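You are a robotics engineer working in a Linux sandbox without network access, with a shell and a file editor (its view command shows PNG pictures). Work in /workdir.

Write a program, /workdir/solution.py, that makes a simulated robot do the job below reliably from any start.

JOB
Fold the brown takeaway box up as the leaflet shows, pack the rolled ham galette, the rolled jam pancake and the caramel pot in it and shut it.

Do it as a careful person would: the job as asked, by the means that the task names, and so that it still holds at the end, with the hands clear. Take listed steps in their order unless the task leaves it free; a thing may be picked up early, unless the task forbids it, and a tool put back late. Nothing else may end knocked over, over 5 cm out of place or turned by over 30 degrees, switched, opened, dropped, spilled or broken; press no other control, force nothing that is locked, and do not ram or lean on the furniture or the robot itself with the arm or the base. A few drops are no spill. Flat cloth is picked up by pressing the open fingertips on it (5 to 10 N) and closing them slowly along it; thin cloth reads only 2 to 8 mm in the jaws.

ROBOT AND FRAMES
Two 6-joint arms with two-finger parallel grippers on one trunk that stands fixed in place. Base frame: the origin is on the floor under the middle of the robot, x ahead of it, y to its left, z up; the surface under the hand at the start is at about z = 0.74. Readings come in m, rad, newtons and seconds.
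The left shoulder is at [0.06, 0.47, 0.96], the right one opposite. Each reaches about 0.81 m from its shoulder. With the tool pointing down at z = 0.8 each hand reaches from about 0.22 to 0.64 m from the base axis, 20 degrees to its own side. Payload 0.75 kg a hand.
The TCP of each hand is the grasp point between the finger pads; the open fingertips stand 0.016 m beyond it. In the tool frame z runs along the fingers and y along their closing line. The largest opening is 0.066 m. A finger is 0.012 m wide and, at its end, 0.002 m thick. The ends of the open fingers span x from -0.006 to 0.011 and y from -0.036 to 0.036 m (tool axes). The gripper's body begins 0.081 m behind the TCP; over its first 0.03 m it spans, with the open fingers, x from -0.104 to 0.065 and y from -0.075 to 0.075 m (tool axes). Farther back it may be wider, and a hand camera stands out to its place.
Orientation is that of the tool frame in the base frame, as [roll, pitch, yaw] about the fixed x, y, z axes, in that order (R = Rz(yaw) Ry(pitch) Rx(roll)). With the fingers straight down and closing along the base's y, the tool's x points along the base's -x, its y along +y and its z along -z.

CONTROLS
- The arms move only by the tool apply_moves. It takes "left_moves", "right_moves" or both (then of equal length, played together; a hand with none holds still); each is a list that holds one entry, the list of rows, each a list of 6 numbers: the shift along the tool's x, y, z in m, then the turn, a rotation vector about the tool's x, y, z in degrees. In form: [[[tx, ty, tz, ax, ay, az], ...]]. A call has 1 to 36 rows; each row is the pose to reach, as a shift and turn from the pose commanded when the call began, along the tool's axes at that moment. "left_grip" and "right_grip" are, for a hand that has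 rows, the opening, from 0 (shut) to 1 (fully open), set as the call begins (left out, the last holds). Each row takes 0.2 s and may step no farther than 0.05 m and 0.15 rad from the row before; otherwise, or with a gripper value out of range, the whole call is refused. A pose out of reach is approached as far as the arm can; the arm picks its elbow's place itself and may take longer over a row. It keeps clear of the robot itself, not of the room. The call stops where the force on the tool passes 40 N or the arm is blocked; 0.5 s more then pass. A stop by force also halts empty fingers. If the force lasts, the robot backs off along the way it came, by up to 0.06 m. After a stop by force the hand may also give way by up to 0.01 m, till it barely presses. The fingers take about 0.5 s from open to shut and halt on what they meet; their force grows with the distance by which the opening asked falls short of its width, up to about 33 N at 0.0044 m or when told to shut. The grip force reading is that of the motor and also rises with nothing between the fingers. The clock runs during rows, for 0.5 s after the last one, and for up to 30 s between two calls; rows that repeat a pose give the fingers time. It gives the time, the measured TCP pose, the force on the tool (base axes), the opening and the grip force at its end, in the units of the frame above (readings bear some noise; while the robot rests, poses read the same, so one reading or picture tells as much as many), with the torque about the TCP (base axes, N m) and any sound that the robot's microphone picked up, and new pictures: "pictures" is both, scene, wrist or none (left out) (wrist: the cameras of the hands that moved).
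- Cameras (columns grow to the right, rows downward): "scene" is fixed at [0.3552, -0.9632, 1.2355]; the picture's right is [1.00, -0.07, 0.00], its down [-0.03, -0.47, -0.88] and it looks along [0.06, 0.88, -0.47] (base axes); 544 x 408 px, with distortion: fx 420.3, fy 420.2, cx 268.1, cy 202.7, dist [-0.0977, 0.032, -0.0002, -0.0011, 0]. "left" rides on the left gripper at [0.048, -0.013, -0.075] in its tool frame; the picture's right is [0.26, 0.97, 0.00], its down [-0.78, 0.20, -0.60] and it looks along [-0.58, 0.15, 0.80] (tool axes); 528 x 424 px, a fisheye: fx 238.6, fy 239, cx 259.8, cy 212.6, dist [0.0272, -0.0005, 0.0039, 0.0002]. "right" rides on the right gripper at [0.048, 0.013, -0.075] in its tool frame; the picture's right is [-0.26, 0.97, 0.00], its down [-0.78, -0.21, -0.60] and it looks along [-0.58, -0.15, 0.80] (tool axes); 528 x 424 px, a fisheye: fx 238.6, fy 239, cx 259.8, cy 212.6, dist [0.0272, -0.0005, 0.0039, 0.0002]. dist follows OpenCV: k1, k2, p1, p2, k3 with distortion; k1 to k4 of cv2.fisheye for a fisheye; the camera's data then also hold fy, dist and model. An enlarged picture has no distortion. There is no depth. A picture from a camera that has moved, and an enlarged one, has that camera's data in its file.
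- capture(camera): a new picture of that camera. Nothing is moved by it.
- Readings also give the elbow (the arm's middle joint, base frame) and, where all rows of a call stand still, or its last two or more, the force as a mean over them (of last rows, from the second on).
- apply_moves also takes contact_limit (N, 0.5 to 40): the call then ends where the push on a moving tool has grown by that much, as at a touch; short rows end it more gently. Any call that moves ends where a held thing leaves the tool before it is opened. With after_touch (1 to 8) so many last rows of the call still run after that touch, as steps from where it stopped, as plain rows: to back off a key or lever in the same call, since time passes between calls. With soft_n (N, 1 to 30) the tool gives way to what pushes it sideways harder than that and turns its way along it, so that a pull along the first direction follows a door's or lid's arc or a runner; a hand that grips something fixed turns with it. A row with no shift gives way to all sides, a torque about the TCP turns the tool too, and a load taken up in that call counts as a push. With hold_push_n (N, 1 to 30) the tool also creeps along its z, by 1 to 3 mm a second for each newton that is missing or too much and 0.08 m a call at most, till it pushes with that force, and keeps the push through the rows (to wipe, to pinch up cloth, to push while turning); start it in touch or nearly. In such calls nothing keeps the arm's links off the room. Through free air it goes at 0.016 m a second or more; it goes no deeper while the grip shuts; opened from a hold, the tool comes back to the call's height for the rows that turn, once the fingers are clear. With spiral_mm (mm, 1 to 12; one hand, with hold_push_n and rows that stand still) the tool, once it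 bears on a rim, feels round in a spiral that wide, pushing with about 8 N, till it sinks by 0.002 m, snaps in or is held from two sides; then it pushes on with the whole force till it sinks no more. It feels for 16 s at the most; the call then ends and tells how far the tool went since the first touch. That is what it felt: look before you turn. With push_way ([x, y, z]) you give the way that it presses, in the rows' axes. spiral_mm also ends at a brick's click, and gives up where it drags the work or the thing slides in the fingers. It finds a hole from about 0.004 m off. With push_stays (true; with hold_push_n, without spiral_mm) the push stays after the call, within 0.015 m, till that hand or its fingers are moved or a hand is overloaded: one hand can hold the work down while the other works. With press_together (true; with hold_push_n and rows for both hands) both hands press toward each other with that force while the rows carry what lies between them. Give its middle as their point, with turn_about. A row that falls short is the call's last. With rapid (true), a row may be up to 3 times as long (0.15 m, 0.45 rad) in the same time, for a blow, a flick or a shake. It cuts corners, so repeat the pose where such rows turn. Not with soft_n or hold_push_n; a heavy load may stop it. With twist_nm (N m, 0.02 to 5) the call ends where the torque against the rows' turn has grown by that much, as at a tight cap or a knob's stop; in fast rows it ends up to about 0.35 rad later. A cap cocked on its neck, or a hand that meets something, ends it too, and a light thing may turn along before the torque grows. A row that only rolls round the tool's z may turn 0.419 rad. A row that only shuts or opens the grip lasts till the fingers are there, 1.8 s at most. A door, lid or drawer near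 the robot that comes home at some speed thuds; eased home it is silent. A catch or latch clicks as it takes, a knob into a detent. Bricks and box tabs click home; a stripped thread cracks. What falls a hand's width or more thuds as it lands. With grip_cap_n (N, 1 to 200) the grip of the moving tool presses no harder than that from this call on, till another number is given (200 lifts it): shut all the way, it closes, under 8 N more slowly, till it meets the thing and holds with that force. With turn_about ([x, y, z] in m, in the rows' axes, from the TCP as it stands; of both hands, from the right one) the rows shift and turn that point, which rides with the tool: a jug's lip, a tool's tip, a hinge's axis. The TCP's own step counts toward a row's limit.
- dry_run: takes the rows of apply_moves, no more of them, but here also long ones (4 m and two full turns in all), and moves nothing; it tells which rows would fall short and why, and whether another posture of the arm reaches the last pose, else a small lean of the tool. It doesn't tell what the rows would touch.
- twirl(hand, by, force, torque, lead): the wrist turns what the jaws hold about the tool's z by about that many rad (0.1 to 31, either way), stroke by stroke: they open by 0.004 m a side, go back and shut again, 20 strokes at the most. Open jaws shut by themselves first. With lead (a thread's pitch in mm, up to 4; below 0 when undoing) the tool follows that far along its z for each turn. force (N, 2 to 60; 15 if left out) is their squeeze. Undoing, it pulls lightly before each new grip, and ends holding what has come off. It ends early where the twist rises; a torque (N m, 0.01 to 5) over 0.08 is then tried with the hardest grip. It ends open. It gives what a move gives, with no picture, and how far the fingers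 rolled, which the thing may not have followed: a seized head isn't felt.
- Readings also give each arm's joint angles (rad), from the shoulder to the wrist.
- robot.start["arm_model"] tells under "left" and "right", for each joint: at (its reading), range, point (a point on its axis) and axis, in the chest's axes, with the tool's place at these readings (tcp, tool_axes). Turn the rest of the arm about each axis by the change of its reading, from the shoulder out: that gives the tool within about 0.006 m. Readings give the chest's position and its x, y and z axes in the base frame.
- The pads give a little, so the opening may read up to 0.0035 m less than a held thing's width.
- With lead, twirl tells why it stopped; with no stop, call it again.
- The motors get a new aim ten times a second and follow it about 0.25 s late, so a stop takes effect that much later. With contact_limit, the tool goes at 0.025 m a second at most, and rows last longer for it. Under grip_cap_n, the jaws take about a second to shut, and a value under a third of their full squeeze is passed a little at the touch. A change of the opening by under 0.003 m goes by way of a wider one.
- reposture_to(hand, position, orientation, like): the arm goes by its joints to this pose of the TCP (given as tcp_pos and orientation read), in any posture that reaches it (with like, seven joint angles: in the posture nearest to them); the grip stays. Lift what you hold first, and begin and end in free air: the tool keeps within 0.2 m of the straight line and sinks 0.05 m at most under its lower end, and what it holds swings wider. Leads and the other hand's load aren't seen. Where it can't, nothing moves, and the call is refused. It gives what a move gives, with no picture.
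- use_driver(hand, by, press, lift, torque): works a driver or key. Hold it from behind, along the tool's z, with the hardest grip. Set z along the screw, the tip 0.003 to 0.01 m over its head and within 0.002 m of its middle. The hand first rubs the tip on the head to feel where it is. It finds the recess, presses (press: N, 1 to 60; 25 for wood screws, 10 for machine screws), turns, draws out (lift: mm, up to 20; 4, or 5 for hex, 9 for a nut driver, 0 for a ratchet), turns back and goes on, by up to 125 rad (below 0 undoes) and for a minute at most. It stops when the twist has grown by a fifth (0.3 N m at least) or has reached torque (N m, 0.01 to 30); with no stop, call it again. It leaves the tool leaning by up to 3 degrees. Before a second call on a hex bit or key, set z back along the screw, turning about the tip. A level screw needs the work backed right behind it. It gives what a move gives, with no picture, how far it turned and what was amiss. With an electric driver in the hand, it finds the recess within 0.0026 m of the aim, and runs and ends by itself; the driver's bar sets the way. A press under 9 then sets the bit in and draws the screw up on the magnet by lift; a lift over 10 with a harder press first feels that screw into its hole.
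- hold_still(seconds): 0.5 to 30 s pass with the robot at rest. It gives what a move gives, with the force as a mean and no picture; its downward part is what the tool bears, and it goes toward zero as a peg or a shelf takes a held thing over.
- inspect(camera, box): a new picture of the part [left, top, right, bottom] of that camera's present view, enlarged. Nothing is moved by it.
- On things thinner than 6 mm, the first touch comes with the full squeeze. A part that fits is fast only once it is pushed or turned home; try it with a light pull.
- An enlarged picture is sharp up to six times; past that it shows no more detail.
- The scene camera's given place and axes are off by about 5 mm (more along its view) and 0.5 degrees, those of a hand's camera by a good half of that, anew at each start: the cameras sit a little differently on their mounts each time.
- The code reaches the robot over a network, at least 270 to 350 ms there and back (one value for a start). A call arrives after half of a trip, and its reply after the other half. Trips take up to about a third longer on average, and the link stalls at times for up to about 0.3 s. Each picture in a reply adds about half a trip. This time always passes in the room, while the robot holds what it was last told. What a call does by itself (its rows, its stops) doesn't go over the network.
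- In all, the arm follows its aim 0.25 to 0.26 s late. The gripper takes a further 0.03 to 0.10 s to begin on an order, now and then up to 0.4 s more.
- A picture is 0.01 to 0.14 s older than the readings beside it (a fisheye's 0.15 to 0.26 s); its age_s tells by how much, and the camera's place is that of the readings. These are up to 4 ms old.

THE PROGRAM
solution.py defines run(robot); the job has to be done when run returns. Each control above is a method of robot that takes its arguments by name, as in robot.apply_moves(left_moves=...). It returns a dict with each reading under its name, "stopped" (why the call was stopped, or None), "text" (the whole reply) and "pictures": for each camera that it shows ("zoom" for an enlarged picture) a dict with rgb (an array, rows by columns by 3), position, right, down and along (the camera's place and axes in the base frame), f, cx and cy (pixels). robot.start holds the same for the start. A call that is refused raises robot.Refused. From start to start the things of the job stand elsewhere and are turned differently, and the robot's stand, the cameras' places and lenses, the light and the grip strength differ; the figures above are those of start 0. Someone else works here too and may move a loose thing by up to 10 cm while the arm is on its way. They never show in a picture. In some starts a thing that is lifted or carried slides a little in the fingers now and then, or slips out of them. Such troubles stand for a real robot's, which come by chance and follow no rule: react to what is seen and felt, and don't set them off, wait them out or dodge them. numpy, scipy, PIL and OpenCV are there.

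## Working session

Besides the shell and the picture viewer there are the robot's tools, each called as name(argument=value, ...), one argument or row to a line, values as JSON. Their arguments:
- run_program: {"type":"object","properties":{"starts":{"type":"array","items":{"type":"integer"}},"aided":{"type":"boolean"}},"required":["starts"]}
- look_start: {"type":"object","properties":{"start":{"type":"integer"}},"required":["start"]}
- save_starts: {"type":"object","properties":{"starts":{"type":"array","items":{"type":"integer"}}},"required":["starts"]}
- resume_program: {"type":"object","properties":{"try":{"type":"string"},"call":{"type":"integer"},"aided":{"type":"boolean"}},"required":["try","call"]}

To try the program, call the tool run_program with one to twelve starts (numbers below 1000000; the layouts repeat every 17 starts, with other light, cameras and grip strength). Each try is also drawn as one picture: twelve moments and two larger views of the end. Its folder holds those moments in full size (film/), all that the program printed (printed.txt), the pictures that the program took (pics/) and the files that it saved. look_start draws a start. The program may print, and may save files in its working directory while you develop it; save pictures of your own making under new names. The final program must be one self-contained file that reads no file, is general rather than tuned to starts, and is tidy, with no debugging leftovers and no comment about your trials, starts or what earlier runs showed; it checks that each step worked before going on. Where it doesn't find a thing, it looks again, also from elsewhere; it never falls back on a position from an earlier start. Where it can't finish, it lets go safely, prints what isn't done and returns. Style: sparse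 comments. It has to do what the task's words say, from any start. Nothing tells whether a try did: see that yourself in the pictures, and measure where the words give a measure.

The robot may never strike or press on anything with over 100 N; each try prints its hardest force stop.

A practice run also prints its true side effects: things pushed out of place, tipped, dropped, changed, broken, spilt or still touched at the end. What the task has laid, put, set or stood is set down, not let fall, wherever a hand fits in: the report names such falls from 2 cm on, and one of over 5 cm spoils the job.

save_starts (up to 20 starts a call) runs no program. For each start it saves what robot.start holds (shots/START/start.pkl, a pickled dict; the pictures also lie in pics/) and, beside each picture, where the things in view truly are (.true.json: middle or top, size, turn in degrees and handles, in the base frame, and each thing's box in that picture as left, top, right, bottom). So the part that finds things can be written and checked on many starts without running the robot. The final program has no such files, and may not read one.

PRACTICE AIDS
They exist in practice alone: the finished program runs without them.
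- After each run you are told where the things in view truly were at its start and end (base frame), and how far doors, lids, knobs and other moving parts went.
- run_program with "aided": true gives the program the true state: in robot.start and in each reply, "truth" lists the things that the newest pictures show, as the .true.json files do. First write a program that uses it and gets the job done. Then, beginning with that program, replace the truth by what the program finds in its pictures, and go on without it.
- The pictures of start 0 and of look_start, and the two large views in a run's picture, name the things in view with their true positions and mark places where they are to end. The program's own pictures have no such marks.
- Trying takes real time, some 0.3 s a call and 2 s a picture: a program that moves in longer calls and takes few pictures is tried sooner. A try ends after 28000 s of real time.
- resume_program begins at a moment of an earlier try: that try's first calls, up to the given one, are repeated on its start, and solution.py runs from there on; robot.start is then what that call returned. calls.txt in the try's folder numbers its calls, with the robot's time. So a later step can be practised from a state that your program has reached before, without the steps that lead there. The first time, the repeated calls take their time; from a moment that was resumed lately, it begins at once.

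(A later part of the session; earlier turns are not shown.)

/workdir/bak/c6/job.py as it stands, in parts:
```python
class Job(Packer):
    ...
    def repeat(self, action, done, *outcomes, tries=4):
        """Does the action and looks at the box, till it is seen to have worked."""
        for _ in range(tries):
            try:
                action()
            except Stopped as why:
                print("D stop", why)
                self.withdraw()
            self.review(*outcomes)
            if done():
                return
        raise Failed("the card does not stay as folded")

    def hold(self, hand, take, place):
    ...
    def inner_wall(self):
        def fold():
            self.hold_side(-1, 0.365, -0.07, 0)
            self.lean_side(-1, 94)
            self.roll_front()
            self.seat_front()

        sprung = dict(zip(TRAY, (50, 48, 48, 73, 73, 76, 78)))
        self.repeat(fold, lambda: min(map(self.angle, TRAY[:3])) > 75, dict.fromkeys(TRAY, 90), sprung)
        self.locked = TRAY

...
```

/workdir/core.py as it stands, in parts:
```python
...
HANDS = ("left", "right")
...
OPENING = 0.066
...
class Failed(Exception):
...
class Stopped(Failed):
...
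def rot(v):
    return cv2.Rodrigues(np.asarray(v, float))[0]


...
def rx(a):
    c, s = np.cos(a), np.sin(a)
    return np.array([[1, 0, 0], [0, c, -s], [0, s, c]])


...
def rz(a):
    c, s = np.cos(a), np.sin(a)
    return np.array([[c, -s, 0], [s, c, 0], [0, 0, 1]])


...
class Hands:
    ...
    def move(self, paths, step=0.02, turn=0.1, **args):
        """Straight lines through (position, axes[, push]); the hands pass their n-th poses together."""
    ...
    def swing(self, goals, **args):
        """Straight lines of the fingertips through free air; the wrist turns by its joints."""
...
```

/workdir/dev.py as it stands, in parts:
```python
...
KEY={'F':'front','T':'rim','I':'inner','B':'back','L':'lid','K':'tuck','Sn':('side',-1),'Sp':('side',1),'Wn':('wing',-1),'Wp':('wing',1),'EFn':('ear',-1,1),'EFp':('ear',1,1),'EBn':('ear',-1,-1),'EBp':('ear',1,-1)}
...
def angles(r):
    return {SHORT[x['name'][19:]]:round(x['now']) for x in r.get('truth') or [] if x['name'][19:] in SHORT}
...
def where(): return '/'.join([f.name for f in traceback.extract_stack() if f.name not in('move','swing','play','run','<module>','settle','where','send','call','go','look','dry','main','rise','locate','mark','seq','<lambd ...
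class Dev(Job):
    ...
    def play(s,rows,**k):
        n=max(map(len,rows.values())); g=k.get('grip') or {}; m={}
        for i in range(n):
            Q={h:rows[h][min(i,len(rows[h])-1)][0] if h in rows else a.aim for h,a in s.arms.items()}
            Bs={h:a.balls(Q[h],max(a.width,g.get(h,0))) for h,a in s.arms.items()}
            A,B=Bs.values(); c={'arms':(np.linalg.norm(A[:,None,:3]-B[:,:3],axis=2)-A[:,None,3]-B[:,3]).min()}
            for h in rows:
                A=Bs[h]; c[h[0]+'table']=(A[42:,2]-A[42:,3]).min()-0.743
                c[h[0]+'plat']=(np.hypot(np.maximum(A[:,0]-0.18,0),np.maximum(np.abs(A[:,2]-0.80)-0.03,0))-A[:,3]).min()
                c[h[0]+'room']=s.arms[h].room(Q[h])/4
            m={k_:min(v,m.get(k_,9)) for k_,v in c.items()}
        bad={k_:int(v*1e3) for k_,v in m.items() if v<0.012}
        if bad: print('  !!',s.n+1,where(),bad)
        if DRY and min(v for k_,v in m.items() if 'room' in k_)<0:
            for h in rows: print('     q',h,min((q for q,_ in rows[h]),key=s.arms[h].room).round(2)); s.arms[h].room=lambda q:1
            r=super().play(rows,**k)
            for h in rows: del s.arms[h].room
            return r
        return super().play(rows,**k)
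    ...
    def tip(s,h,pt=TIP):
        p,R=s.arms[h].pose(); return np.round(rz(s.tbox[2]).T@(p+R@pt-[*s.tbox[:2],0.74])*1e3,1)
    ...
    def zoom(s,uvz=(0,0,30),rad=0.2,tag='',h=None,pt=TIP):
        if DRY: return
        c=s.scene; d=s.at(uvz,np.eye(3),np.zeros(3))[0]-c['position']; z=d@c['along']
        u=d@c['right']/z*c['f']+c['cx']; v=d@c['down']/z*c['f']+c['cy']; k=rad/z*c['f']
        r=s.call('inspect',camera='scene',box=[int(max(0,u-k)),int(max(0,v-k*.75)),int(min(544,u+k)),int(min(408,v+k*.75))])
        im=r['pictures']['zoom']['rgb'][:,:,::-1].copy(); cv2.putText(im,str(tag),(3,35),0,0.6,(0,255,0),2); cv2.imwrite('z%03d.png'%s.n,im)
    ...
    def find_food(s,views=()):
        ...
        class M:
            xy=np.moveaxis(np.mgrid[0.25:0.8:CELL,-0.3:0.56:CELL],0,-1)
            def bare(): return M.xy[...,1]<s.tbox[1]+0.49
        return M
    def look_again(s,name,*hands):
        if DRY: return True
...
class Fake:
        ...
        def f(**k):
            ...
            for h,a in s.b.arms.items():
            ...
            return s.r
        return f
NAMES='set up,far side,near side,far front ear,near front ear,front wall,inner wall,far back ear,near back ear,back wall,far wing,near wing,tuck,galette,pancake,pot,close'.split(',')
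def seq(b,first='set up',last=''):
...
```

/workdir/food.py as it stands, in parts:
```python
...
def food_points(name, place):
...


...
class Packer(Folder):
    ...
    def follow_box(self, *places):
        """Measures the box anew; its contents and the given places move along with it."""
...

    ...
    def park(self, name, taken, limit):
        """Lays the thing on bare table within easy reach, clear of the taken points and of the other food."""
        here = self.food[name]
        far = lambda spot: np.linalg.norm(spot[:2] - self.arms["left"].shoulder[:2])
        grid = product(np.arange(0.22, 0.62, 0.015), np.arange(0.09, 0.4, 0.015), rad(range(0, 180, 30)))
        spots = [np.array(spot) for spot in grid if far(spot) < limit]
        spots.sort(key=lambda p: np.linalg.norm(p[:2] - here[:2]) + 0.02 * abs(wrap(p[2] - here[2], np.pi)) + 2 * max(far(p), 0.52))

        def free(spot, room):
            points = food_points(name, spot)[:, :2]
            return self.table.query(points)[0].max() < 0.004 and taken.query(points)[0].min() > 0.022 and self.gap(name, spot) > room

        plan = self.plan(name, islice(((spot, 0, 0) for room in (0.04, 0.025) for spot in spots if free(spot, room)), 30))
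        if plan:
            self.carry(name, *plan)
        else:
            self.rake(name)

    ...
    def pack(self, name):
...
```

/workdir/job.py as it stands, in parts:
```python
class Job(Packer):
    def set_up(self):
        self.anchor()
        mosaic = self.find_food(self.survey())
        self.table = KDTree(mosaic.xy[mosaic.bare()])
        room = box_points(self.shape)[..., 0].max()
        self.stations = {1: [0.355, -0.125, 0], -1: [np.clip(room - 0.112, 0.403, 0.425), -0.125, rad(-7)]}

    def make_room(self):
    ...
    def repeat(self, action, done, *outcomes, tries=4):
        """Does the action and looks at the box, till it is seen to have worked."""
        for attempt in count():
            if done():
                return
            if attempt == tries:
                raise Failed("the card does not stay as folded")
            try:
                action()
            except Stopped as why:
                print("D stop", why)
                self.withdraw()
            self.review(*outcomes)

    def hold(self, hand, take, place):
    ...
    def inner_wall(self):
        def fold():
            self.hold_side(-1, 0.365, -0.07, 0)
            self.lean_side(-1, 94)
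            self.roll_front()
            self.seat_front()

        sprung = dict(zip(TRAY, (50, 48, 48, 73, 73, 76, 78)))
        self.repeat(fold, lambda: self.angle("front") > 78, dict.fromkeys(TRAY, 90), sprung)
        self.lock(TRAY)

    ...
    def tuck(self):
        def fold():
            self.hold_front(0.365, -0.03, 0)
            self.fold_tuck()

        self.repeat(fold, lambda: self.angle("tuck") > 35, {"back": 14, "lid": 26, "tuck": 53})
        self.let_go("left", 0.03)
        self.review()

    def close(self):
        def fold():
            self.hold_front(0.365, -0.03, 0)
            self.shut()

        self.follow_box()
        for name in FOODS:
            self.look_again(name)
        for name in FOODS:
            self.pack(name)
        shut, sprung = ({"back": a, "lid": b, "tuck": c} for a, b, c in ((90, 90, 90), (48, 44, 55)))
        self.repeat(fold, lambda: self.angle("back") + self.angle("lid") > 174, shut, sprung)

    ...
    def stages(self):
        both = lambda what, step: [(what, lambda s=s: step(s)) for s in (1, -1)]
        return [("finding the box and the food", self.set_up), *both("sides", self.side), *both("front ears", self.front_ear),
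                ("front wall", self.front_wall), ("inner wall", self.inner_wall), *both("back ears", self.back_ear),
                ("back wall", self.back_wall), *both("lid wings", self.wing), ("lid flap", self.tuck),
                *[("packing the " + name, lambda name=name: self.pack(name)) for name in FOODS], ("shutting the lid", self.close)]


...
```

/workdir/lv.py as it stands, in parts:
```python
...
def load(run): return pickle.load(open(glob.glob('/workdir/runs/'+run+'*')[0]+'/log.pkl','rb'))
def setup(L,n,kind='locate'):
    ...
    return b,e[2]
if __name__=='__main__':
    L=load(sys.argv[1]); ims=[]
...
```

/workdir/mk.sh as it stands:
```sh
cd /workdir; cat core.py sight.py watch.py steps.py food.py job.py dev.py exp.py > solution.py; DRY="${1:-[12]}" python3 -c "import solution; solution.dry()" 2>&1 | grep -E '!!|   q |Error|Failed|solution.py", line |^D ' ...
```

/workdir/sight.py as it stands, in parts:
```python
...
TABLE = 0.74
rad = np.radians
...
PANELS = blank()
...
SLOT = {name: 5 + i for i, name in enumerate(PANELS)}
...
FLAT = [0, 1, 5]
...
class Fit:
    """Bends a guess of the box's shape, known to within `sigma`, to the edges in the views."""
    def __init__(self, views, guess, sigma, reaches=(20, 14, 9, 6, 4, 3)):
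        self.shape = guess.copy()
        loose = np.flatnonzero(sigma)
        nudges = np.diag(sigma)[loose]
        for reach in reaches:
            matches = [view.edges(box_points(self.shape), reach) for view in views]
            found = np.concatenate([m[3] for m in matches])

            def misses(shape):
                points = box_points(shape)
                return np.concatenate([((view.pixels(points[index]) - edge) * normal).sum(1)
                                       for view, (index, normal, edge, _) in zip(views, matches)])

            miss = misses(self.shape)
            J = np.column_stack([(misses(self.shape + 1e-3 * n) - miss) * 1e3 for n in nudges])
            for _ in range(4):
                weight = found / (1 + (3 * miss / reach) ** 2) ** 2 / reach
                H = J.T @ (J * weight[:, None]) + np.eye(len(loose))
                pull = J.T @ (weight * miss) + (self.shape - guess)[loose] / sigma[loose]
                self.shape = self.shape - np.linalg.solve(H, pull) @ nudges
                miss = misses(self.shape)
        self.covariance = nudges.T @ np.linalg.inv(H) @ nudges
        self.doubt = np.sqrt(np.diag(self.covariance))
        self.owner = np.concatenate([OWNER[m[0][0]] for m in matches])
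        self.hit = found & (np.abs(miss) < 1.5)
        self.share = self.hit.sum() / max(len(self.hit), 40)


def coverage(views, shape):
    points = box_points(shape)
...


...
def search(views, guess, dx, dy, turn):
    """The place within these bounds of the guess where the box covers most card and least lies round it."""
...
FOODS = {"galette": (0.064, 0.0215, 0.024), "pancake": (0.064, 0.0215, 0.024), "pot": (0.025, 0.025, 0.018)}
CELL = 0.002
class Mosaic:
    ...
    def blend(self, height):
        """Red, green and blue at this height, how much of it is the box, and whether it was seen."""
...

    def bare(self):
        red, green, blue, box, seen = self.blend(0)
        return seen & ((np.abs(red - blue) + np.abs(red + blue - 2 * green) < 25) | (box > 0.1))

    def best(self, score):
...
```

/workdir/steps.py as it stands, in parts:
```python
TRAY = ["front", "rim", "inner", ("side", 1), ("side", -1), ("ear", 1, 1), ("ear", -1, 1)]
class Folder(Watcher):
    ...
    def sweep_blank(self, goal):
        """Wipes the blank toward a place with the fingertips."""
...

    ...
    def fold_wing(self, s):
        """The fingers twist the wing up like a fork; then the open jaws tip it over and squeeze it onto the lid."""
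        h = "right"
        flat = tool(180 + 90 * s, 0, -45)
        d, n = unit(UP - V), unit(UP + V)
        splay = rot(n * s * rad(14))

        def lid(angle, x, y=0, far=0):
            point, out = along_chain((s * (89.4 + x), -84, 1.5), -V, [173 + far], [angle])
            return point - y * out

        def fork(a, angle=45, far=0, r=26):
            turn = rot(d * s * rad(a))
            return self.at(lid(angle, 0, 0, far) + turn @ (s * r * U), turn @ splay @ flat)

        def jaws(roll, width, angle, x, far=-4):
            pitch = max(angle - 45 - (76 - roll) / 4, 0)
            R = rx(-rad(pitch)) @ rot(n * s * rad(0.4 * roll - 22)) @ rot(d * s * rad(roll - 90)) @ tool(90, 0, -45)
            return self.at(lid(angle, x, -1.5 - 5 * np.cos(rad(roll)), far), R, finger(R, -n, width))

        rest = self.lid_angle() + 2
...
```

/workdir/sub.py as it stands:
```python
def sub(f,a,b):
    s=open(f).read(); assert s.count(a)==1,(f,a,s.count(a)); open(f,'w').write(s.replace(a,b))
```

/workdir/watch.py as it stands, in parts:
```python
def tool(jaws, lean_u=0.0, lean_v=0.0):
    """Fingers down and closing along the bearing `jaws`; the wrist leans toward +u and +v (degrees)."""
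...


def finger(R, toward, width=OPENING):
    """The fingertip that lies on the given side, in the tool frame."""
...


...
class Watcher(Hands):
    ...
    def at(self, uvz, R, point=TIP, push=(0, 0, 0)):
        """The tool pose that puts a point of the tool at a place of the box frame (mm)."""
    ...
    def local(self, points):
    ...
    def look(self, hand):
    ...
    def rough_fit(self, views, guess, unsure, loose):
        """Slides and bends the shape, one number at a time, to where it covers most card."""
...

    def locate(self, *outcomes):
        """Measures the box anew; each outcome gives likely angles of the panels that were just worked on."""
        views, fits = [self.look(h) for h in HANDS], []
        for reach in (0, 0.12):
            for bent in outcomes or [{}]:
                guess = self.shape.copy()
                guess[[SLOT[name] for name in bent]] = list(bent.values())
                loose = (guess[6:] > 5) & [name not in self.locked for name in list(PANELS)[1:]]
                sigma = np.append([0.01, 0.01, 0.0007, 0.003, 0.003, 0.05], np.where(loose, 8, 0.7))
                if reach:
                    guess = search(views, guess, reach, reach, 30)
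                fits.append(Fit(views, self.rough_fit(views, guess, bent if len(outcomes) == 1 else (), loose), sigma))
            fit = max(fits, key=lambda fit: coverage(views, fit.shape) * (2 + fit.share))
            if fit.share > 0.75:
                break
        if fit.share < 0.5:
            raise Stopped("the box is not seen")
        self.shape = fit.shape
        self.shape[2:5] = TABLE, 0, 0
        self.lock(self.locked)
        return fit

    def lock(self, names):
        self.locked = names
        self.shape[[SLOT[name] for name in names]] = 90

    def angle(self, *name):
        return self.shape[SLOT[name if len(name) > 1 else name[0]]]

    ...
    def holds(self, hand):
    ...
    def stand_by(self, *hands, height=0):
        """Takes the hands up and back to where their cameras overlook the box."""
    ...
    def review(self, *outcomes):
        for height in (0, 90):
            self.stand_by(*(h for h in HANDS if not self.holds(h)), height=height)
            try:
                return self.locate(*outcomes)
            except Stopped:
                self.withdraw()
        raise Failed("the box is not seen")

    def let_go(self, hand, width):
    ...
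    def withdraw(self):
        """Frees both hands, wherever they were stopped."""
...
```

```bash
cd /workdir && python3 - <<'E'
from sub import sub
s=open('watch.py').read()
a=s.index('    def locate('); b=s.index('    def angle(')
s=s[:a]+'''    def locate(self, *outcomes):
        """Measures the box anew; each outcome gives likely angles of the panels that were just worked on."""
        views, fits = [self.look(h) for h in HANDS], []
        u, _, z = self.local(self.arms["right"].tip())
        square = self.locked + [("side", np.sign(u))] * bool(self.holds("right") and z < 30)
        options = [(bent, ()) for bent in outcomes or [{}]] + [(bent, bent) for bent in outcomes if len(outcomes) == 1]
        for reach in (0, 0.12):
            for bent, unsure in options:
                guess, known = self.shape.copy(), {**bent, **dict.fromkeys(square, 90)}
                guess[[SLOT[name] for name in known]] = list(known.values())
                loose = [guess[SLOT["back" if name == "lid" else name]] > 5 and name not in square for name in list(PANELS)[1:]]
                sigma = np.append([0.01, 0.01, 0.0007, 0.003, 0.003, 0.05], np.where(loose, 8, 0.7))
                if reach:
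                    guess = search(views, guess, reach, reach, 30)
                fits.append(Fit(views, self.rough_fit(views, guess, unsure, loose), sigma))
            fit = max(fits, key=lambda fit: fit.merit)
            if fit.share > 0.75:
                break
        self.fits = fits
        if fit.share < 0.5:
            raise Stopped("the box is not seen")
        self.shape = fit.shape
        self.shape[2:5] = TABLE, 0, 0
        return fit

'''+s[b:]
open('watch.py','w').write(s)
sub('job.py','self.lock(TRAY)','self.locked = TRAY')
sub('job.py','{"back": 14, "lid": 26, "tuck": 53}','{"back": 26, "lid": 8, "tuck": 53}')
sub('sight.py','''        self.share = self.hit.sum() / max(len(self.hit), 40)
''','''        self.share = self.hit.sum() / max(len(self.hit), 40)
        self.cov = coverage(views, self.shape)
        self.merit = self.cov * (2 + self.share)
''')
E
cat > bench.py <<'E'
exec(open('lv.py').read().split("if __name__")[0])
cv2.setNumThreads(1)
out=[]
for r in sys.argv[2:]:
    L=load(r); ang=np.zeros(14)
    for i,e in enumerate(L):
        if e[1]!='locate': continue
        b,k=setup(L,e[0]); b.shape=k['before'].copy(); b.shape[6:]=ang
        bent=[dict(o,back=26,lid=8) if o.get('tuck')==53 else o for o in k['bent']]
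        try: b.locate(*bent)
        except Stopped: pass
        ang=b.shape[6:].copy()
        out.append(dict(r=r,n=e[0],bent=bent,tbox=k['tbox'],now={**angles(L[i-2][3]),**angles(L[i-1][3])},ang=k['ang'],shape=b.shape,fits=[(f.shape,f.cov,f.share,f.hit.sum(),len(f.hit)) for f in b.fits]))
    del L
pickle.dump(out,open('/tmp/bench%s.pkl'%sys.argv[1],'wb'))
E
export OMP_NUM_THREADS=1; time (python3 bench.py 0 067_start12 067_start3 068_start18 068_start26 068_start37 068_start50 & python3 bench.py 1 067_start6 067_start9 068_start22 068_start31 068_start42; wait)
cat > bshow.py <<'E'
exec(open('lv.py').read().split("if __name__")[0])
O=sum((pickle.load(open(f,'rb')) for f in sorted(glob.glob('/tmp/bench?.pkl'))),[]); INV={v:k for k,v in KEY.items()}
E=np.array([rz(-o['tbox'][2])@(o['shape'][FLAT]-o['tbox'])*[1e3,1e3,57.3] for o in O]); print(len(O),'rms',E.std(0),'max',np.abs(E).max(0),'share<.75',sum(max(f[2] for f in o['fits'])<0.75 for o in O))
for o,e in zip(O,E):
    ks=[INV[k] for k in (o['bent'] or [{}])[0] if INV[k] not in 'TI'][:3]
    off={k:(round(o['shape'][SLOT[KEY[k]]]),o['ang'].get(k)) for k in ks if abs(o['shape'][SLOT[KEY[k]]]-o['now'].get(k,o['bent'][0][KEY[k]]))>10}
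    A=np.array([[f[0][SLOT[KEY[k]]] for k in ks] for f in o['fits']])
    if off or np.abs(e*[1,1,3]).max()>3 or ks and np.ptp(A,axis=0).max()>10:
        print(o['r'][2:].replace('_start','/'),o['n'],e.round(1),off,{k:o['now'].get(k) for k in ks},[(*a.round().astype(int),int(f[1]),round(f[2],2),f[3]) for a,f in zip(A,o['fits'])][:2])
E
python3 bshow.py | sed "s/'//g; s/  */ /g"
```

```text
415 rms [0.6057 0.7404 0.2032] max [2.7692 3.8466 0.7545] share<.75 5
7/12 106 [0.2 0.5 0.4] {Sn: (1, 0)} {Sn: None} [(1, 102412, 1.0, 304), (1, 102414, 0.99, 303)]
7/12 270 [-0.7 -0.1 0.2] {} {F: 90, Sp: None, Sn: None} [(88, 90, 90, 78541, 0.93, 298), (55, 90, 90, 78077, 0.81, 278)]
7/3 118 [-0.4 1.2 -0. ] {Sn: (1, 0)} {Sn: None} [(1, 100633, 0.98, 301), (0, 100631, 0.97, 299)]
7/3 135 [0. 0.8 0.1] {Sn: (2, 0)} {Sn: None} [(2, 99360, 0.98, 293), (0, 99366, 0.97, 293)]
7/3 163 [-0.5 0.9 -0. ] {Sn: (0, 0)} {Sn: None} [(1, 99931, 0.98, 300), (0, 99955, 0.98, 302)]
7/3 180 [-0.2 0.8 -0.2] {Sn: (2, 0)} {Sn: None} [(2, 98767, 0.99, 301), (0, 98796, 0.98, 299)]
7/3 210 [-0.1 0.4 0.1] {Sn: (0, 0)} {Sn: None} [(1, 99360, 0.99, 303), (0, 99382, 0.99, 303)]
7/3 227 [-0.6 1.2 -0.2] {Sn: (2, 0)} {Sn: None} [(2, 99570, 0.97, 290), (1, 99575, 0.96, 289)]
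8/18 85 [-0. -3.8 0.1] {} {} [(123337, 0.7, 79), (123337, 0.7, 79)]
8/18 123 [ 0.1 -0.2 0.2] {} {Sn: None} [(67, 99275, 0.93, 286), (103, 99732, 0.86, 295)]
8/18 402 [-0.1 0.1 0.4] {} {B: None, L: 92, K: 87} [(89, 91, 90, 28202, 0.99, 384), (61, 0, 70, 15979, 0.5, 250)]
8/26 111 [ 0.3 -0.3 -0.3] {Sn: (1, 0)} {Sn: None} [(2, 94569, 0.98, 305), (1, 94584, 0.98, 305)]
8/26 128 [-0.4 -0.1 -0.3] {} {Sn: None} [(32, 87660, 0.93, 288), (64, 88058, 0.88, 268)]
8/26 144 [-0.1 -0.2 -0.2] {} {EFp: 0} [(67, 90027, 0.9, 265), (-1, 90731, 0.96, 298)]
8/26 160 [-0.2 -0.4 -0.2] {} {EFp: 0} [(66, 88937, 0.91, 263), (-2, 89672, 0.96, 296)]
8/26 176 [ 0. -0.1 -0.2] {} {EFp: 0} [(66, 90136, 0.91, 268), (-1, 90888, 0.97, 300)]
8/26 192 [ 0.1 -0. -0.3] {} {EFp: 0} [(66, 87756, 0.9, 261), (-1, 88473, 0.96, 294)]
8/37 231 [ 1.4 0.7 -0.2] {} {F: 90, Sp: None, Sn: None} [(90, 91, 90, 78484, 0.92, 294), (42, 92, 90, 77145, 0.85, 273)]
8/37 425 [ 0.7 0.7 -0.3] {} {B: None, L: 92, K: 87} [(89, 91, 90, 28037, 1.0, 386), (61, 52, 64, 12243, 0.4, 195)]
8/50 221 [-0.3 1.1 -0.1] {} {F: 90, Sp: None, Sn: None} [(91, 90, 91, 78871, 0.92, 299), (54, 89, 92, 78385, 0.76, 274)]
8/50 414 [-0.6 0.6 0.3] {} {B: None, L: 92, K: 86} [(91, 91, 90, 28576, 1.0, 407), (61, 6, 69, 14709, 0.51, 254)]
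7/6 202 [-0.1 3.8 -0.2] {} {F: 90, Sp: 89, Sn: 89} [(90, 92, 90, 85212, 0.95, 38), (95, 92, 90, 85212, 0.98, 39)]
7/6 489 [-1.4 0.3 -0. ] {} {B: None, L: 93, K: 87} [(91, 91, 90, 28648, 1.0, 400), (61, 0, 70, 15119, 0.53, 246)]
7/9 107 [-0.1 -0.9 -0.2] {Sn: (1, 0)} {Sn: None} [(2, 100343, 0.99, 303), (1, 100359, 0.99, 303)]
7/9 125 [-0.1 -1. -0.2] {Sn: (2, 0)} {Sn: None} [(2, 100092, 0.98, 302), (2, 100101, 0.98, 302)]
7/9 143 [-0.2 -0.7 -0.2] {Sn: (2, 0)} {Sn: None} [(2, 100468, 0.97, 299), (1, 100456, 0.97, 299)]
7/9 161 [-0.1 -0.9 -0.2] {Sn: (2, 0)} {Sn: None} [(3, 99896, 0.97, 303), (2, 99899, 0.98, 305)]
7/9 179 [-0. -0.7 -0.2] {Sn: (2, 0)} {Sn: None} [(2, 100023, 0.98, 300), (2, 100017, 0.98, 300)]
7/9 197 [ 0.2 -0.8 -0.1] {Sn: (2, 0)} {Sn: None} [(3, 98746, 0.98, 305), (2, 98753, 0.98, 304)]
8/22 404 [-0.1 0.6 -0.2] {} {B: None, L: 93, K: 86} [(89, 91, 90, 27578, 1.0, 384), (61, 0, 70, 12968, 0.49, 244)]
8/31 112 [-0.2 0.8 0. ] {Sn: (0, 0)} {Sn: None} [(2, 100670, 0.98, 300), (0, 100680, 0.98, 304)]
8/31 244 [0.6 0.4 0.2] {} {F: 90, Sp: 90, Sn: None} [(88, 90, 91, 77071, 0.96, 306), (42, 91, 89, 75559, 0.82, 265)]
8/31 305 [-0.2 0.5 -0.1] {} {B: None, Wp: 53} [(34, 78, 88927, 0.81, 166), (33, 52, 89596, 0.94, 194)]
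8/31 318 [0.1 0.2 0. ] {} {B: None, Wp: 53} [(35, 96, 83284, 0.81, 171), (34, 53, 84518, 0.94, 202)]
8/31 331 [ 0.5 -0.1 0. ] {} {B: None, Wp: 53} [(35, 78, 86571, 0.82, 173), (34, 53, 87217, 0.93, 200)]
8/31 344 [0.5 0.5 0.2] {} {B: None, Wp: 53} [(34, 76, 97733, 0.84, 177), (33, 53, 98348, 0.93, 198)]
8/42 405 [-0.2 0.8 0.2] {} {B: None, L: 92, K: 88} [(90, 91, 90, 28724, 1.0, 391), (61, 0, 69, 12263, 0.49, 254)]
real	0m57.649s
user	1m45.103s
sys	0m1.573s
```

```bash
cd /workdir && python3 - <<'E'
from sub import sub
sub('sight.py','''        self.cov = coverage(views, self.shape)
        self.merit = self.cov * (2 + self.share)
''','''        self.merit = coverage(views, self.shape) * (1 + self.share)
''')
sub('watch.py','        self.fits = fits\n','')
sub('steps.py','''            R = rx(-rad(pitch)) @ rot(n * s * rad(0.4 * roll - 22)) @ rot(d * s * rad(roll - 90)) @ tool(90, 0, -45)
            return self.at(lid(angle, x, -1.5 - 5 * np.cos(rad(roll)), far), R, finger(R, -n, width))
''','''            R = rx(-rad(pitch)) @ rot(n * s * rad(0.28 * roll - 11)) @ rot(d * s * rad(roll - 90)) @ tool(90, 0, -45)
            return self.at(lid(angle, x, -1.5 - 5 * np.cos(rad(roll)), far - sag), R, finger(R, -n, width))
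''')
sub('steps.py','''        splay = rot(n * s * rad(14))
''','''        splay = rot(n * s * rad(14))
        sag = 0.5 * np.clip(self.angle("lid"), 0, 30)
''')
sub('job.py','''        for attempt in count():
            if done():
                return
            if attempt == tries:
                raise Failed("the card does not stay as folded")
            try:
                action()
            except Stopped as why:
                print("D stop", why)
                self.withdraw()
            self.review(*outcomes)
''','''        for _ in range(tries):
            try:
                action()
            except Stopped as why:
                print("D stop", why)
                self.withdraw()
            self.review(*outcomes)
            if done():
                return
        raise Failed("the card does not stay as folded")
''')
sub('watch.py','''        for height in (0, 90):
            self.stand_by(*(h for h in HANDS if not self.holds(h)), height=height)
            try:
''','''        for height in (0, 90, 40):
            try:
                self.stand_by(*(h for h in HANDS if not self.holds(h)), height=height)
''')
sub('job.py','''        self.let_go("left", 0.03)
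        self.review()

''','''
    def fill(self):
        if self.holds("left"):
            self.let_go("left", 0.03)
        self.review()
        for _ in range(4):
            for name in FOODS:
                self.pack(name)
            self.follow_box()
            for name in FOODS:
                self.look_again(name)
            if all(map(self.packed, FOODS)):
                return
        raise Failed("the food does not stay in the box")

''')
sub('job.py','''        self.follow_box()
        for name in FOODS:
            self.look_again(name)
        for name in FOODS:
            self.pack(name)
''','')
sub('job.py','''                *[("packing the " + name, lambda name=name: self.pack(name)) for name in FOODS], ("shutting''','''                ("packing the food", self.fill), ("shutting''')
sub('job.py','> 174','> 177')
sub('job.py','''        self.table = KDTree(mosaic.xy[mosaic.bare()])
''','''        borne = np.vstack([food_points(*item) for item in self.food.items()])[:, :2]
        # The floor looks like the table top, so the table is trusted only as near to the robot as things lie on it.
        edge = min(borne[:, 0].min(), self.box[0] - 0.115)
        self.table = KDTree(np.vstack([mosaic.xy[mosaic.bare(borne) & (mosaic.xy[..., 0] > edge)]]))
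''')
sub('job.py','KDTree(np.vstack([mosaic.xy[mosaic.bare(borne) & (mosaic.xy[..., 0] > edge)]]))','KDTree(mosaic.xy[mosaic.bare(borne) & (mosaic.xy[..., 0] > edge)])')
sub('sight.py','''    def bare(self):
        red, green, blue, box, seen = self.blend(0)
        return seen & ((np.abs(red - blue) + np.abs(red + blue - 2 * green) < 25) | (box > 0.1))
''','''    def bare(self, food):
        """Where there is nothing on the table but the box and the food."""
        red, green, blue, box, seen = self.blend(0)
        grey = np.abs(red - blue) + np.abs(red + blue - 2 * green) < 25
        return seen & (grey | (box > 0.1) | (KDTree(food).query(self.xy)[0] < 0.025))
''')
sub('dev.py','tuck,galette,pancake,pot,close','tuck,fill,close')
sub('dev.py','np.mgrid[0.25:0.8:CELL','np.mgrid[0.16:0.8:CELL')
sub('dev.py','def bare(): return M.xy[...,1]<s.tbox[1]+0.49','def bare(f): return M.xy[...,1]<s.tbox[1]+0.5')
E
cat > exp.py <<'E'
MARK=()
def go(b):
    seq(b)
E
sh mk.sh "range(17)" | grep -v 'seat_front\|raise_front\|> \[416\|> \[314\|> \[365\|D time' | sed 's/  */ /g; s/\. / /g; s/ cpu.*//; s/D carry//' | tr '\n' ';' | sed 's/D start/\n/g'
```

```text
 0; galette [456 86 -9.] -> [460 150 60.] lean 0 off 0; pot [271 222 -9.] -> [265 255 -0.] lean 0 off 0; !! 74 start/pinch_ear {'rplat': 11}; !! 75 start/pinch_ear {'rplat': 6}; !! 252 carry/carry {'lplat': 7}; !! 253 carry/carry {'lplat': 7};
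 1; pot [ 342 217 -123.] -> [ 370 210 -120.] lean 0 off 0;
 2; pot [311 138 36.] -> [370 225 30.] lean 0 off 0;
 3; galette [489 60 113.] -> [460 135 150.] lean 15 off -1; pancake [266 92 -5.] -> [535 225 -0.] lean 0 off 0; pot [ 335 2 -179.] -> [355 225 -90.] lean 0 off 0;
 4; pot [321 147 75.] -> [370 120 240.] lean 0 off 0;
 5;
 6;D rake galette; !! 218 rake/rake {'lroom': 10}; galette [ 688 187 -159.] -> [ 535 255 -150.] lean 40 off 38; galette [ 535 255 -150.] -> [ 416 -34 -270.] lean 24 off -2;
 7; pancake [369 114 86.] -> [415 165 60.] lean 0 off 0; pot [341 234 78.] -> [355 240 90.] lean 0 off 0;
 8; pancake [381 94 74.] -> [415 135 150.] lean 0 off 0; pot [289 93 -62.] -> [295 255 -60.] lean 0 off 0;
 9; galette [557 62 164.] -> [520 210 120.] lean 32 off -3; pancake [380 192 -14.] -> [370 225 150.] lean 0 off 0; !! 74 start/pinch_ear {'rplat': 11}; !! 75 start/pinch_ear {'rplat': 6};
 10; pancake [383 99 67.] -> [385 165 90.] lean 0 off 0; pot [ 288 238 -166.] -> [295 255 180.] lean 0 off 0;
 11; pancake [366 132 -30.] -> [370 165 -90.] lean 0 off 0; pot [419 31 -15.] -> [460 195 180.] lean 7 off 0;
 12; galette [539 119 26.] -> [520 210 270.] lean 7 off 0; pot [336 225 149.] -> [340 240 300.] lean 0 off 0;
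 13; pancake [410 116 101.] -> [400 165 90.] lean 0 off 0; pot [257 77 108.] -> [265 255 120.] lean 0 off 0; !! 253 carry/carry {'lplat': 7}; !! 254 carry/carry {'lplat': 7};
 14; galette [538 74 13.] -> [475 165 240.] lean 40 off -4; pot [242 202 41.] -> [220 195 390.] lean 15 off -1; !! 34 carry/carry {'lplat': 6}; !! 35 carry/carry {'lplat': 6}; !! 74 start/pinch_ear {'rplat': 11}; !! 75 start/pinch_ear {'rplat': 6}; !! 253 carry/carry {'lplat': 10}; !! 254 carry/carry {'lplat': 10}; !! 255 carry/carry {'lplat': 10};
 15; galette [511 106 90.] -> [475 150 90.] lean 15 off -1; pancake [283 174 41.] -> [370 180 90.] lean 0 off 0;
 16; galette [562 45 -20.] -> [505 195 120.] lean 32 off -3; pancake [371 192 151.] -> [370 195 270.] lean 0 off 0; pot [316 42 12.] -> [580 255 180.] lean 7 off 0;
```

```bash
cd /workdir && sed -i 's/np.arange(0.22, 0.62, 0.015)/np.arange(0.28, 0.62, 0.015)/' food.py && cat > exp.py <<'E'
MARK=()
def go(b):
    lay=lambda x,y: np.hypot(b.tbox[0]-x/1e3,b.tbox[1]-y/1e3)<0.004
    walls,reshut,reroll,sweep=lay(387,-111),lay(443,-170),lay(375,-181),lay(398,-173)
    bad={'down'} if reshut else {'changed'} if reroll else set()
    def mark(tag,h=None,*a):
        w=where()
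        if 'shut' in w and (walls or reshut) or 'roll_front' in w and reroll: b.zoom(tag=tag,h=h)
        if (tag=='pushed' and reshut or tag=='shut' and 'roll_front' in w and reroll) and bad: bad.clear(); raise Stopped('test')
    b.mark=mark
    seq(b,last='set up')
    if sweep: b.make_room(); b.sweep_blank(b.stations[1]); b.review(); print('D swept',b.tbox)
    seq(b,'far side','fill')
    if walls:
        for s in (1,-1):
            P=lambda u,z: b.at((s*u,-45,z),tool(0,-s*10,5))
            b.swing({'left':P(10,90)},grip={'left':0}); b.move({'left':[P(10,10),P(46,10),P(36,10),P(36,70)]},step=0.008)
            P=lambda u,z: b.at((s*u,42,z),tool(0,-s*10,0))
            b.move({'left':[P(10,70),P(10,10),P(47,10),P(36,10),P(36,90)]},step=0.008)
        b.review(); [b.look_again(n) for n in FOODS]
    seq(b,'close')
E
sed -i "s/v<0.012}/v<(0.012 if 'room' not in k_ else 0.03)}/" dev.py; sh mk.sh "[2,4,7,10,14,13]" | grep -v 'seat_front\|raise_front\|> \[416\|> \[314\|> \[365\|D time' | sed 's/  */ /g; s/\. / /g; s/ cpu.*//; s/D carry//' | tr '\n' ';' | sed 's/D start/\n/g'
```

```text
 2; pot [311 138 36.] -> [370 225 30.] lean 0 off 0; !! 252 {'lroom': 1}; !! 253 {'lroom': -47}; q left [-1.06 1.37 0.21 0.11 1.41 0.51]; !! 254 {'lroom': 19}; !! 255 {'lroom': -47}; q left [-1.01 1.23 0.21 -0.12 1.69 0.52]; !! 256 {'lroom': -47}; q left [-1.01 1.25 0.21 -0.2 1.7 0.53]; !! 257 {'lroom': 2};
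 4; pot [321 147 75.] -> [370 120 240.] lean 0 off 0;D stop test;
 7; pancake [369 114 86.] -> [415 165 60.] lean 0 off 0; pot [341 234 78.] -> [355 240 90.] lean 0 off 0;D stop test;
 10; pancake [383 99 67.] -> [385 165 90.] lean 0 off 0; pot [ 288 238 -166.] -> [295 255 180.] lean 0 off 0;D swept [ 0.3976 -0.1728 0.3956];
 14; galette [538 74 13.] -> [475 165 240.] lean 40 off -4; pot [242 202 41.] -> [280 255 210.] lean 0 off 0; !! 74 start/pinch_ear {'rplat': 11}; !! 75 start/pinch_ear {'rplat': 6}; !! 252 carry/carry {'lplat': 10}; !! 253 carry/carry {'lplat': 10};
 13; pancake [410 116 101.] -> [400 165 90.] lean 0 off 0; pot [257 77 108.] -> [280 255 120.] lean 0 off 0; !! 253 carry/carry {'lplat': 10}; !! 254 carry/carry {'lplat': 10};
```

```bash
cd /workdir && python3 - <<'E'
s=open('exp.py').read()
a=s.index('        for s in (1,-1):'); b=s.index('        b.review(); [b.look')
s=s[:a]+'''        for v,l in ((-48,25),(42,5)):
            P=lambda u,z: b.at((u,v,z),tool(0,0,l))
            b.swing({'left':P(0,80)},grip={'left':0}); b.move({'left':P(0,8)},step=0.008,free=True)
            b.move({'left':[P(0,8),P(11,8),P(-11,8),P(0,8),P(0,80)]},grip={'left':OPENING},step=0.004)
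'''+s[b:]
open('exp.py','w').write(s)
E
sh mk.sh "[2]" | grep -v 'seat_front\|raise_front\|carry'
```

```text
D start 2
D time 824
```

run_program(
  starts=[26,31,45,17,19,21,24,27,30,32],
  aided=true,
)

```text
start 26: the program crashed; ended at 970 s after 438 calls; force stops 0; side effects: none; picture: runs/070_start26/film.png
truly, at the start (base frame, m): brown takeaway box middle [0.339, -0.051, 0.741], turned 178.0 degrees; rolled ham galette middle [0.557, 0.062, 0.752], turned 164.0 degrees; brown takeaway box inside top [0.339, -0.052, 0.743], turned 178.0 degrees; rolled jam pancake middle [0.38, 0.192, 0.752], turned -14.0 degrees; caramel pot middle [0.304, 0.337, 0.749], turned 57.0 degrees; brown takeaway box back wall middle [0.335, -0.161, 0.741], turned to -0.0 degrees (shut 90.0, open 0.0); brown takeaway box left side middle [0.46, -0.055, 0.741], turned to 0.0 degrees (shut 90.0, open 0.0); brown takeaway box front wall middle [0.343, 0.06, 0.741], turned to -0.0 degrees (shut 90.0, open 0.0); brown takeaway box right side middle [0.218, -0.047, 0.741], turned to 0.0 degrees (shut 90.0, open 0.0); brown takeaway box wall top middle [0.344, 0.09, 0.741], turned to -0.0 degrees (shut 90.0, open 0.0); brown takeaway box left back ear middle [0.456, -0.165, 0.741], turned to 0.0 degrees (shut 90.0, open 0.0); brown takeaway box left front ear middle [0.463, 0.055, 0.741], turned to -0.0 degrees (shut 90.0, open 0.0); brown takeaway box right back ear middle [0.215, -0.157, 0.741], turned to 0.0 degrees (shut 90.0, open 0.0); brown takeaway box right front ear middle [0.222, 0.063, 0.741], turned to -0.0 degrees (shut 90.0, open 0.0); brown takeaway box inner wall middle [0.344, 0.119, 0.741], turned to -0.0 degrees (shut 90.0, open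 0.0); brown takeaway box lid middle [0.332, -0.267, 0.741], turned to 0.0 degrees (shut 90.0, open 0.0)
truly, at the end (base frame, m): brown takeaway box wall top middle [0.374, 0.05, 0.795], turned to 89.3 degrees (shut 90.0, open 0.0); brown takeaway box front wall middle [0.374, 0.053, 0.768], turned to 89.5 degrees (shut 90.0, open 0.0); brown takeaway box inner wall middle [0.374, 0.046, 0.768], turned to 90.4 degrees (shut 90.0, open 0.0); brown takeaway box lid middle [0.375, -0.036, 0.792], turned to 92.1 degrees (shut 90.0, open 0.0); brown takeaway box right lid wing middle [0.286, -0.034, 0.771], turned to 93.4 degrees (shut 90.0, open 0.0); brown takeaway box right side middle [0.28, -0.032, 0.768], turned to 89.5 degrees (shut 90.0, open 0.0); brown takeaway box left side middle [0.469, -0.031, 0.768], turned to 89.5 degrees (shut 90.0, open 0.0); brown takeaway box back wall middle [0.375, -0.116, 0.768], turned to 90.0 degrees (shut 90.0, open 0.0); box leaflet middle [0.619, -0.225, 0.873], turned -91.0 degrees
truly, parts that move: brown takeaway box back wall turns from 90 (shut) to 0 (open) degrees: -0 at the start, -1.4 to 90.5 on the way, 90 at the end; brown takeaway box left side turns from 90 (shut) to 0 (open) degrees: 0 at the start, 0 to 136.6 on the way, 89.5 at the end; brown takeaway box front wall turns from 90 (shut) to 0 (open) degrees: -0 at the start, -0 to 90.6 on the way, 89.5 at the end; brown takeaway box right side turns from 90 (shut) to 0 (open) degrees: 0 at the start, 0 to 125.8 on the way, 89.5 at the end; brown takeaway box wall top turns from 90 (shut) to 0 (open) degrees: -0 at the start, -0 to 97.3 on the way, 89.3 at the end; brown takeaway box left back ear turns from 90 (shut) to 0 (open) degrees: 0 at the start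, -3.4 to 165.4 on the way, 89.6 at the end; brown takeaway box left front ear turns from 90 (shut) to 0 (open) degrees: -0 at the start, -3.4 to 132 on the way, 89.6 at the end; brown takeaway box right back ear turns from 90 (shut) to 0 (open) degrees: 0 at the start, -2.2 to 162.1 on the way, 89.6 at the end
Traceback (most recent call last):
  File "solution.py", line 1741, in run
    finally: b.save()
             ~~~~~~^^
  File "solution.py", line 1639, in save
    def save(s): pickle.dump(s.log,open('log.pkl','wb'))
                 ~~~~~~~~~~~^^^^^^^^^^^^^^^^^^^^^^^^^^^^
AttributeError: Can't get local object 'go.<locals>.mark'

start 31: the program crashed; ended at 781 s after 336 calls; force stops 1, the hardest at 40 N; side effects: crepe box front is still touched; crepe box inner is still touched; picture: runs/070_start31/film.png
truly, at the start (base frame, m): brown takeaway box middle [0.296, -0.055, 0.741], turned 151.0 degrees; rolled ham galette middle [0.538, 0.074, 0.752], turned 13.0 degrees; brown takeaway box inside top [0.295, -0.056, 0.743], turned 151.0 degrees; rolled jam pancake middle [0.407, 0.245, 0.752], turned 66.0 degrees; caramel pot middle [0.242, 0.202, 0.749], turned 41.0 degrees; brown takeaway box inner wall middle [0.378, 0.095, 0.741], turned to -0.0 degrees (shut 90.0, open 0.0); brown takeaway box wall top middle [0.363, 0.069, 0.741], turned to -0.0 degrees (shut 90.0, open 0.0); brown takeaway box back wall middle [0.243, -0.152, 0.741], turned to -0.0 degrees (shut 90.0, open 0.0); brown takeaway box front wall middle [0.349, 0.043, 0.741], turned to -0.0 degrees (shut 90.0, open 0.0); brown takeaway box right side middle [0.19, 0.003, 0.741], turned to 0.0 degrees (shut 90.0, open 0.0); brown takeaway box left side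 middle [0.402, -0.112, 0.741], turned to -0.0 degrees (shut 90.0, open 0.0); brown takeaway box right front ear middle [0.243, 0.1, 0.741], turned to -0.0 degrees (shut 90.0, open 0.0); brown takeaway box left back ear middle [0.349, -0.209, 0.741], turned to 0.0 degrees (shut 90.0, open 0.0); brown takeaway box left front ear middle [0.455, -0.015, 0.741], turned to -0.0 degrees (shut 90.0, open 0.0); brown takeaway box lid middle [0.193, -0.244, 0.741], turned to 0.0 degrees (shut 90.0, open 0.0); brown takeaway box left lid wing middle [0.288, -0.3, 0.741], turned to 0.0 degrees (shut 90.0, open 0.0)
truly, at the end (base frame, m): brown takeaway box middle [0.363, -0.032, 0.743], turned 179.0 degrees; rolled ham galette middle [0.476, 0.164, 0.752], turned 61.0 degrees; brown takeaway box inside top [0.363, -0.033, 0.744], turned 179.0 degrees; rolled jam pancake middle [0.407, 0.245, 0.752], turned 66.0 degrees; caramel pot middle [0.279, 0.257, 0.749], turned 42.0 degrees; brown takeaway box front wall middle [0.364, 0.053, 0.768], turned to 89.5 degrees (shut 90.0, open 0.0); brown takeaway box inner wall middle [0.364, 0.047, 0.768], turned to 87.3 degrees (shut 90.0, open 0.0); brown takeaway box wall top middle [0.364, 0.05, 0.794], turned to 93.2 degrees (shut 90.0, open 0.0); brown takeaway box lid flap middle [0.36, -0.269, 0.901], turned to -5.2 degrees (shut 90.0, open 0.0); brown takeaway box left side middle [0.457, -0.032, 0.77], turned to 89.6 degrees (shut 90.0, open 0.0); brown takeaway box right side middle [0.269, -0.03, 0.77], turned to 89.6 degrees (shut 90.0, open 0.0); brown takeaway box left back ear middle [0.427, -0.115, 0.771], turned to 85.6 degrees (shut 90.0, open 0.0); brown takeaway box lid middle [0.361, -0.212, 0.818], turned to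 49.0 degrees (shut 90.0, open 0.0); brown takeaway box right back ear middle [0.297, -0.115, 0.771], turned to 82.3 degrees (shut 90.0, open 0.0); brown takeaway box back wall middle [0.362, -0.142, 0.748], turned to 6.8 degrees (shut 90.0, open 0.0); brown takeaway box left lid wing middle [0.462, -0.2, 0.83], turned to 57.9 degrees (shut 90.0, open 0.0)
truly, parts that move: brown takeaway box inner wall turns from 90 (shut) to 0 (open) degrees: -0 at the start, -0 to 109 on the way, 87.3 at the end; brown takeaway box wall top turns from 90 (shut) to 0 (open) degrees: -0 at the start, -0 to 96.2 on the way, 93.2 at the end; brown takeaway box back wall turns from 90 (shut) to 0 (open) degrees: -0 at the start, -0.5 to 13.4 on the way, 6.8 at the end; brown takeaway box front wall turns from 90 (shut) to 0 (open) degrees: -0 at the start, -0 to 90.6 on the way, 89.5 at the end; brown takeaway box right side turns from 90 (shut) to 0 (open) degrees: 0 at the start, 0 to 133 on the way, 89.6 at the end; brown takeaway box left side turns from 90 (shut) to 0 (open) degrees: -0 at the start, -0 to 137.5 on the way, 89.6 at the end; brown takeaway box right front ear turns from 90 (shut) to 0 (open) degrees: -0 at the start, -0 to 157 on the way, 89.6 at the end; brown takeaway box left back ear turns from 90 (shut) to 0 (open) degrees: 0 at the start, -4.7 to 166 on the way, 85.6 at the end
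Traceback (most recent call last):
  File "solution.py", line 1741, in run
    finally: b.save()
             ~~~~~~^^
  File "solution.py", line 1639, in save
    def save(s): pickle.dump(s.log,open('log.pkl','wb'))
                 ~~~~~~~~~~~^^^^^^^^^^^^^^^^^^^^^^^^^^^^
AttributeError: Can't get local object 'go.<locals>.mark'

start 45: the program crashed; ended at 605 s after 290 calls; force stops 4, the hardest at 45 N; side effects: none; picture: runs/070_start45/film.png
truly, at the start (base frame, m): brown takeaway box middle [0.433, -0.241, 0.741], turned -167.0 degrees; rolled ham galette middle [0.552, 0.102, 0.752], turned 109.0 degrees; brown takeaway box inside top [0.433, -0.242, 0.743], turned -167.0 degrees; rolled jam pancake middle [0.366, 0.132, 0.752], turned -30.0 degrees; caramel pot middle [0.419, 0.031, 0.749], turned -15.0 degrees; brown takeaway box right side middle [0.315, -0.268, 0.741], turned to 0.0 degrees (shut 90.0, open 0.0); brown takeaway box back wall middle [0.457, -0.349, 0.741], turned to -0.0 degrees (shut 90.0, open 0.0); brown takeaway box right back ear middle [0.34, -0.375, 0.741], turned to 0.0 degrees (shut 90.0, open 0.0); brown takeaway box front wall middle [0.408, -0.133, 0.741], turned to -0.0 degrees (shut 90.0, open 0.0); brown takeaway box right front ear middle [0.291, -0.16, 0.741], turned to -0.0 degrees (shut 90.0, open 0.0); brown takeaway box wall top middle [0.401, -0.104, 0.741], turned to -0.0 degrees (shut 90.0, open 0.0); brown takeaway box left side middle [0.55, -0.214, 0.741], turned to 0.0 degrees (shut 90.0, open 0.0); brown takeaway box inner wall middle [0.395, -0.075, 0.741], turned to -0.0 degrees (shut 90.0, open 0.0); brown takeaway box left back ear middle [0.575, -0.321, 0.741], turned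 to 0.0 degrees (shut 90.0, open 0.0); brown takeaway box left front ear middle [0.526, -0.107, 0.741], turned to -0.0 degrees (shut 90.0, open 0.0); brown takeaway box lid middle [0.481, -0.452, 0.741], turned to 0.0 degrees (shut 90.0, open 0.0)
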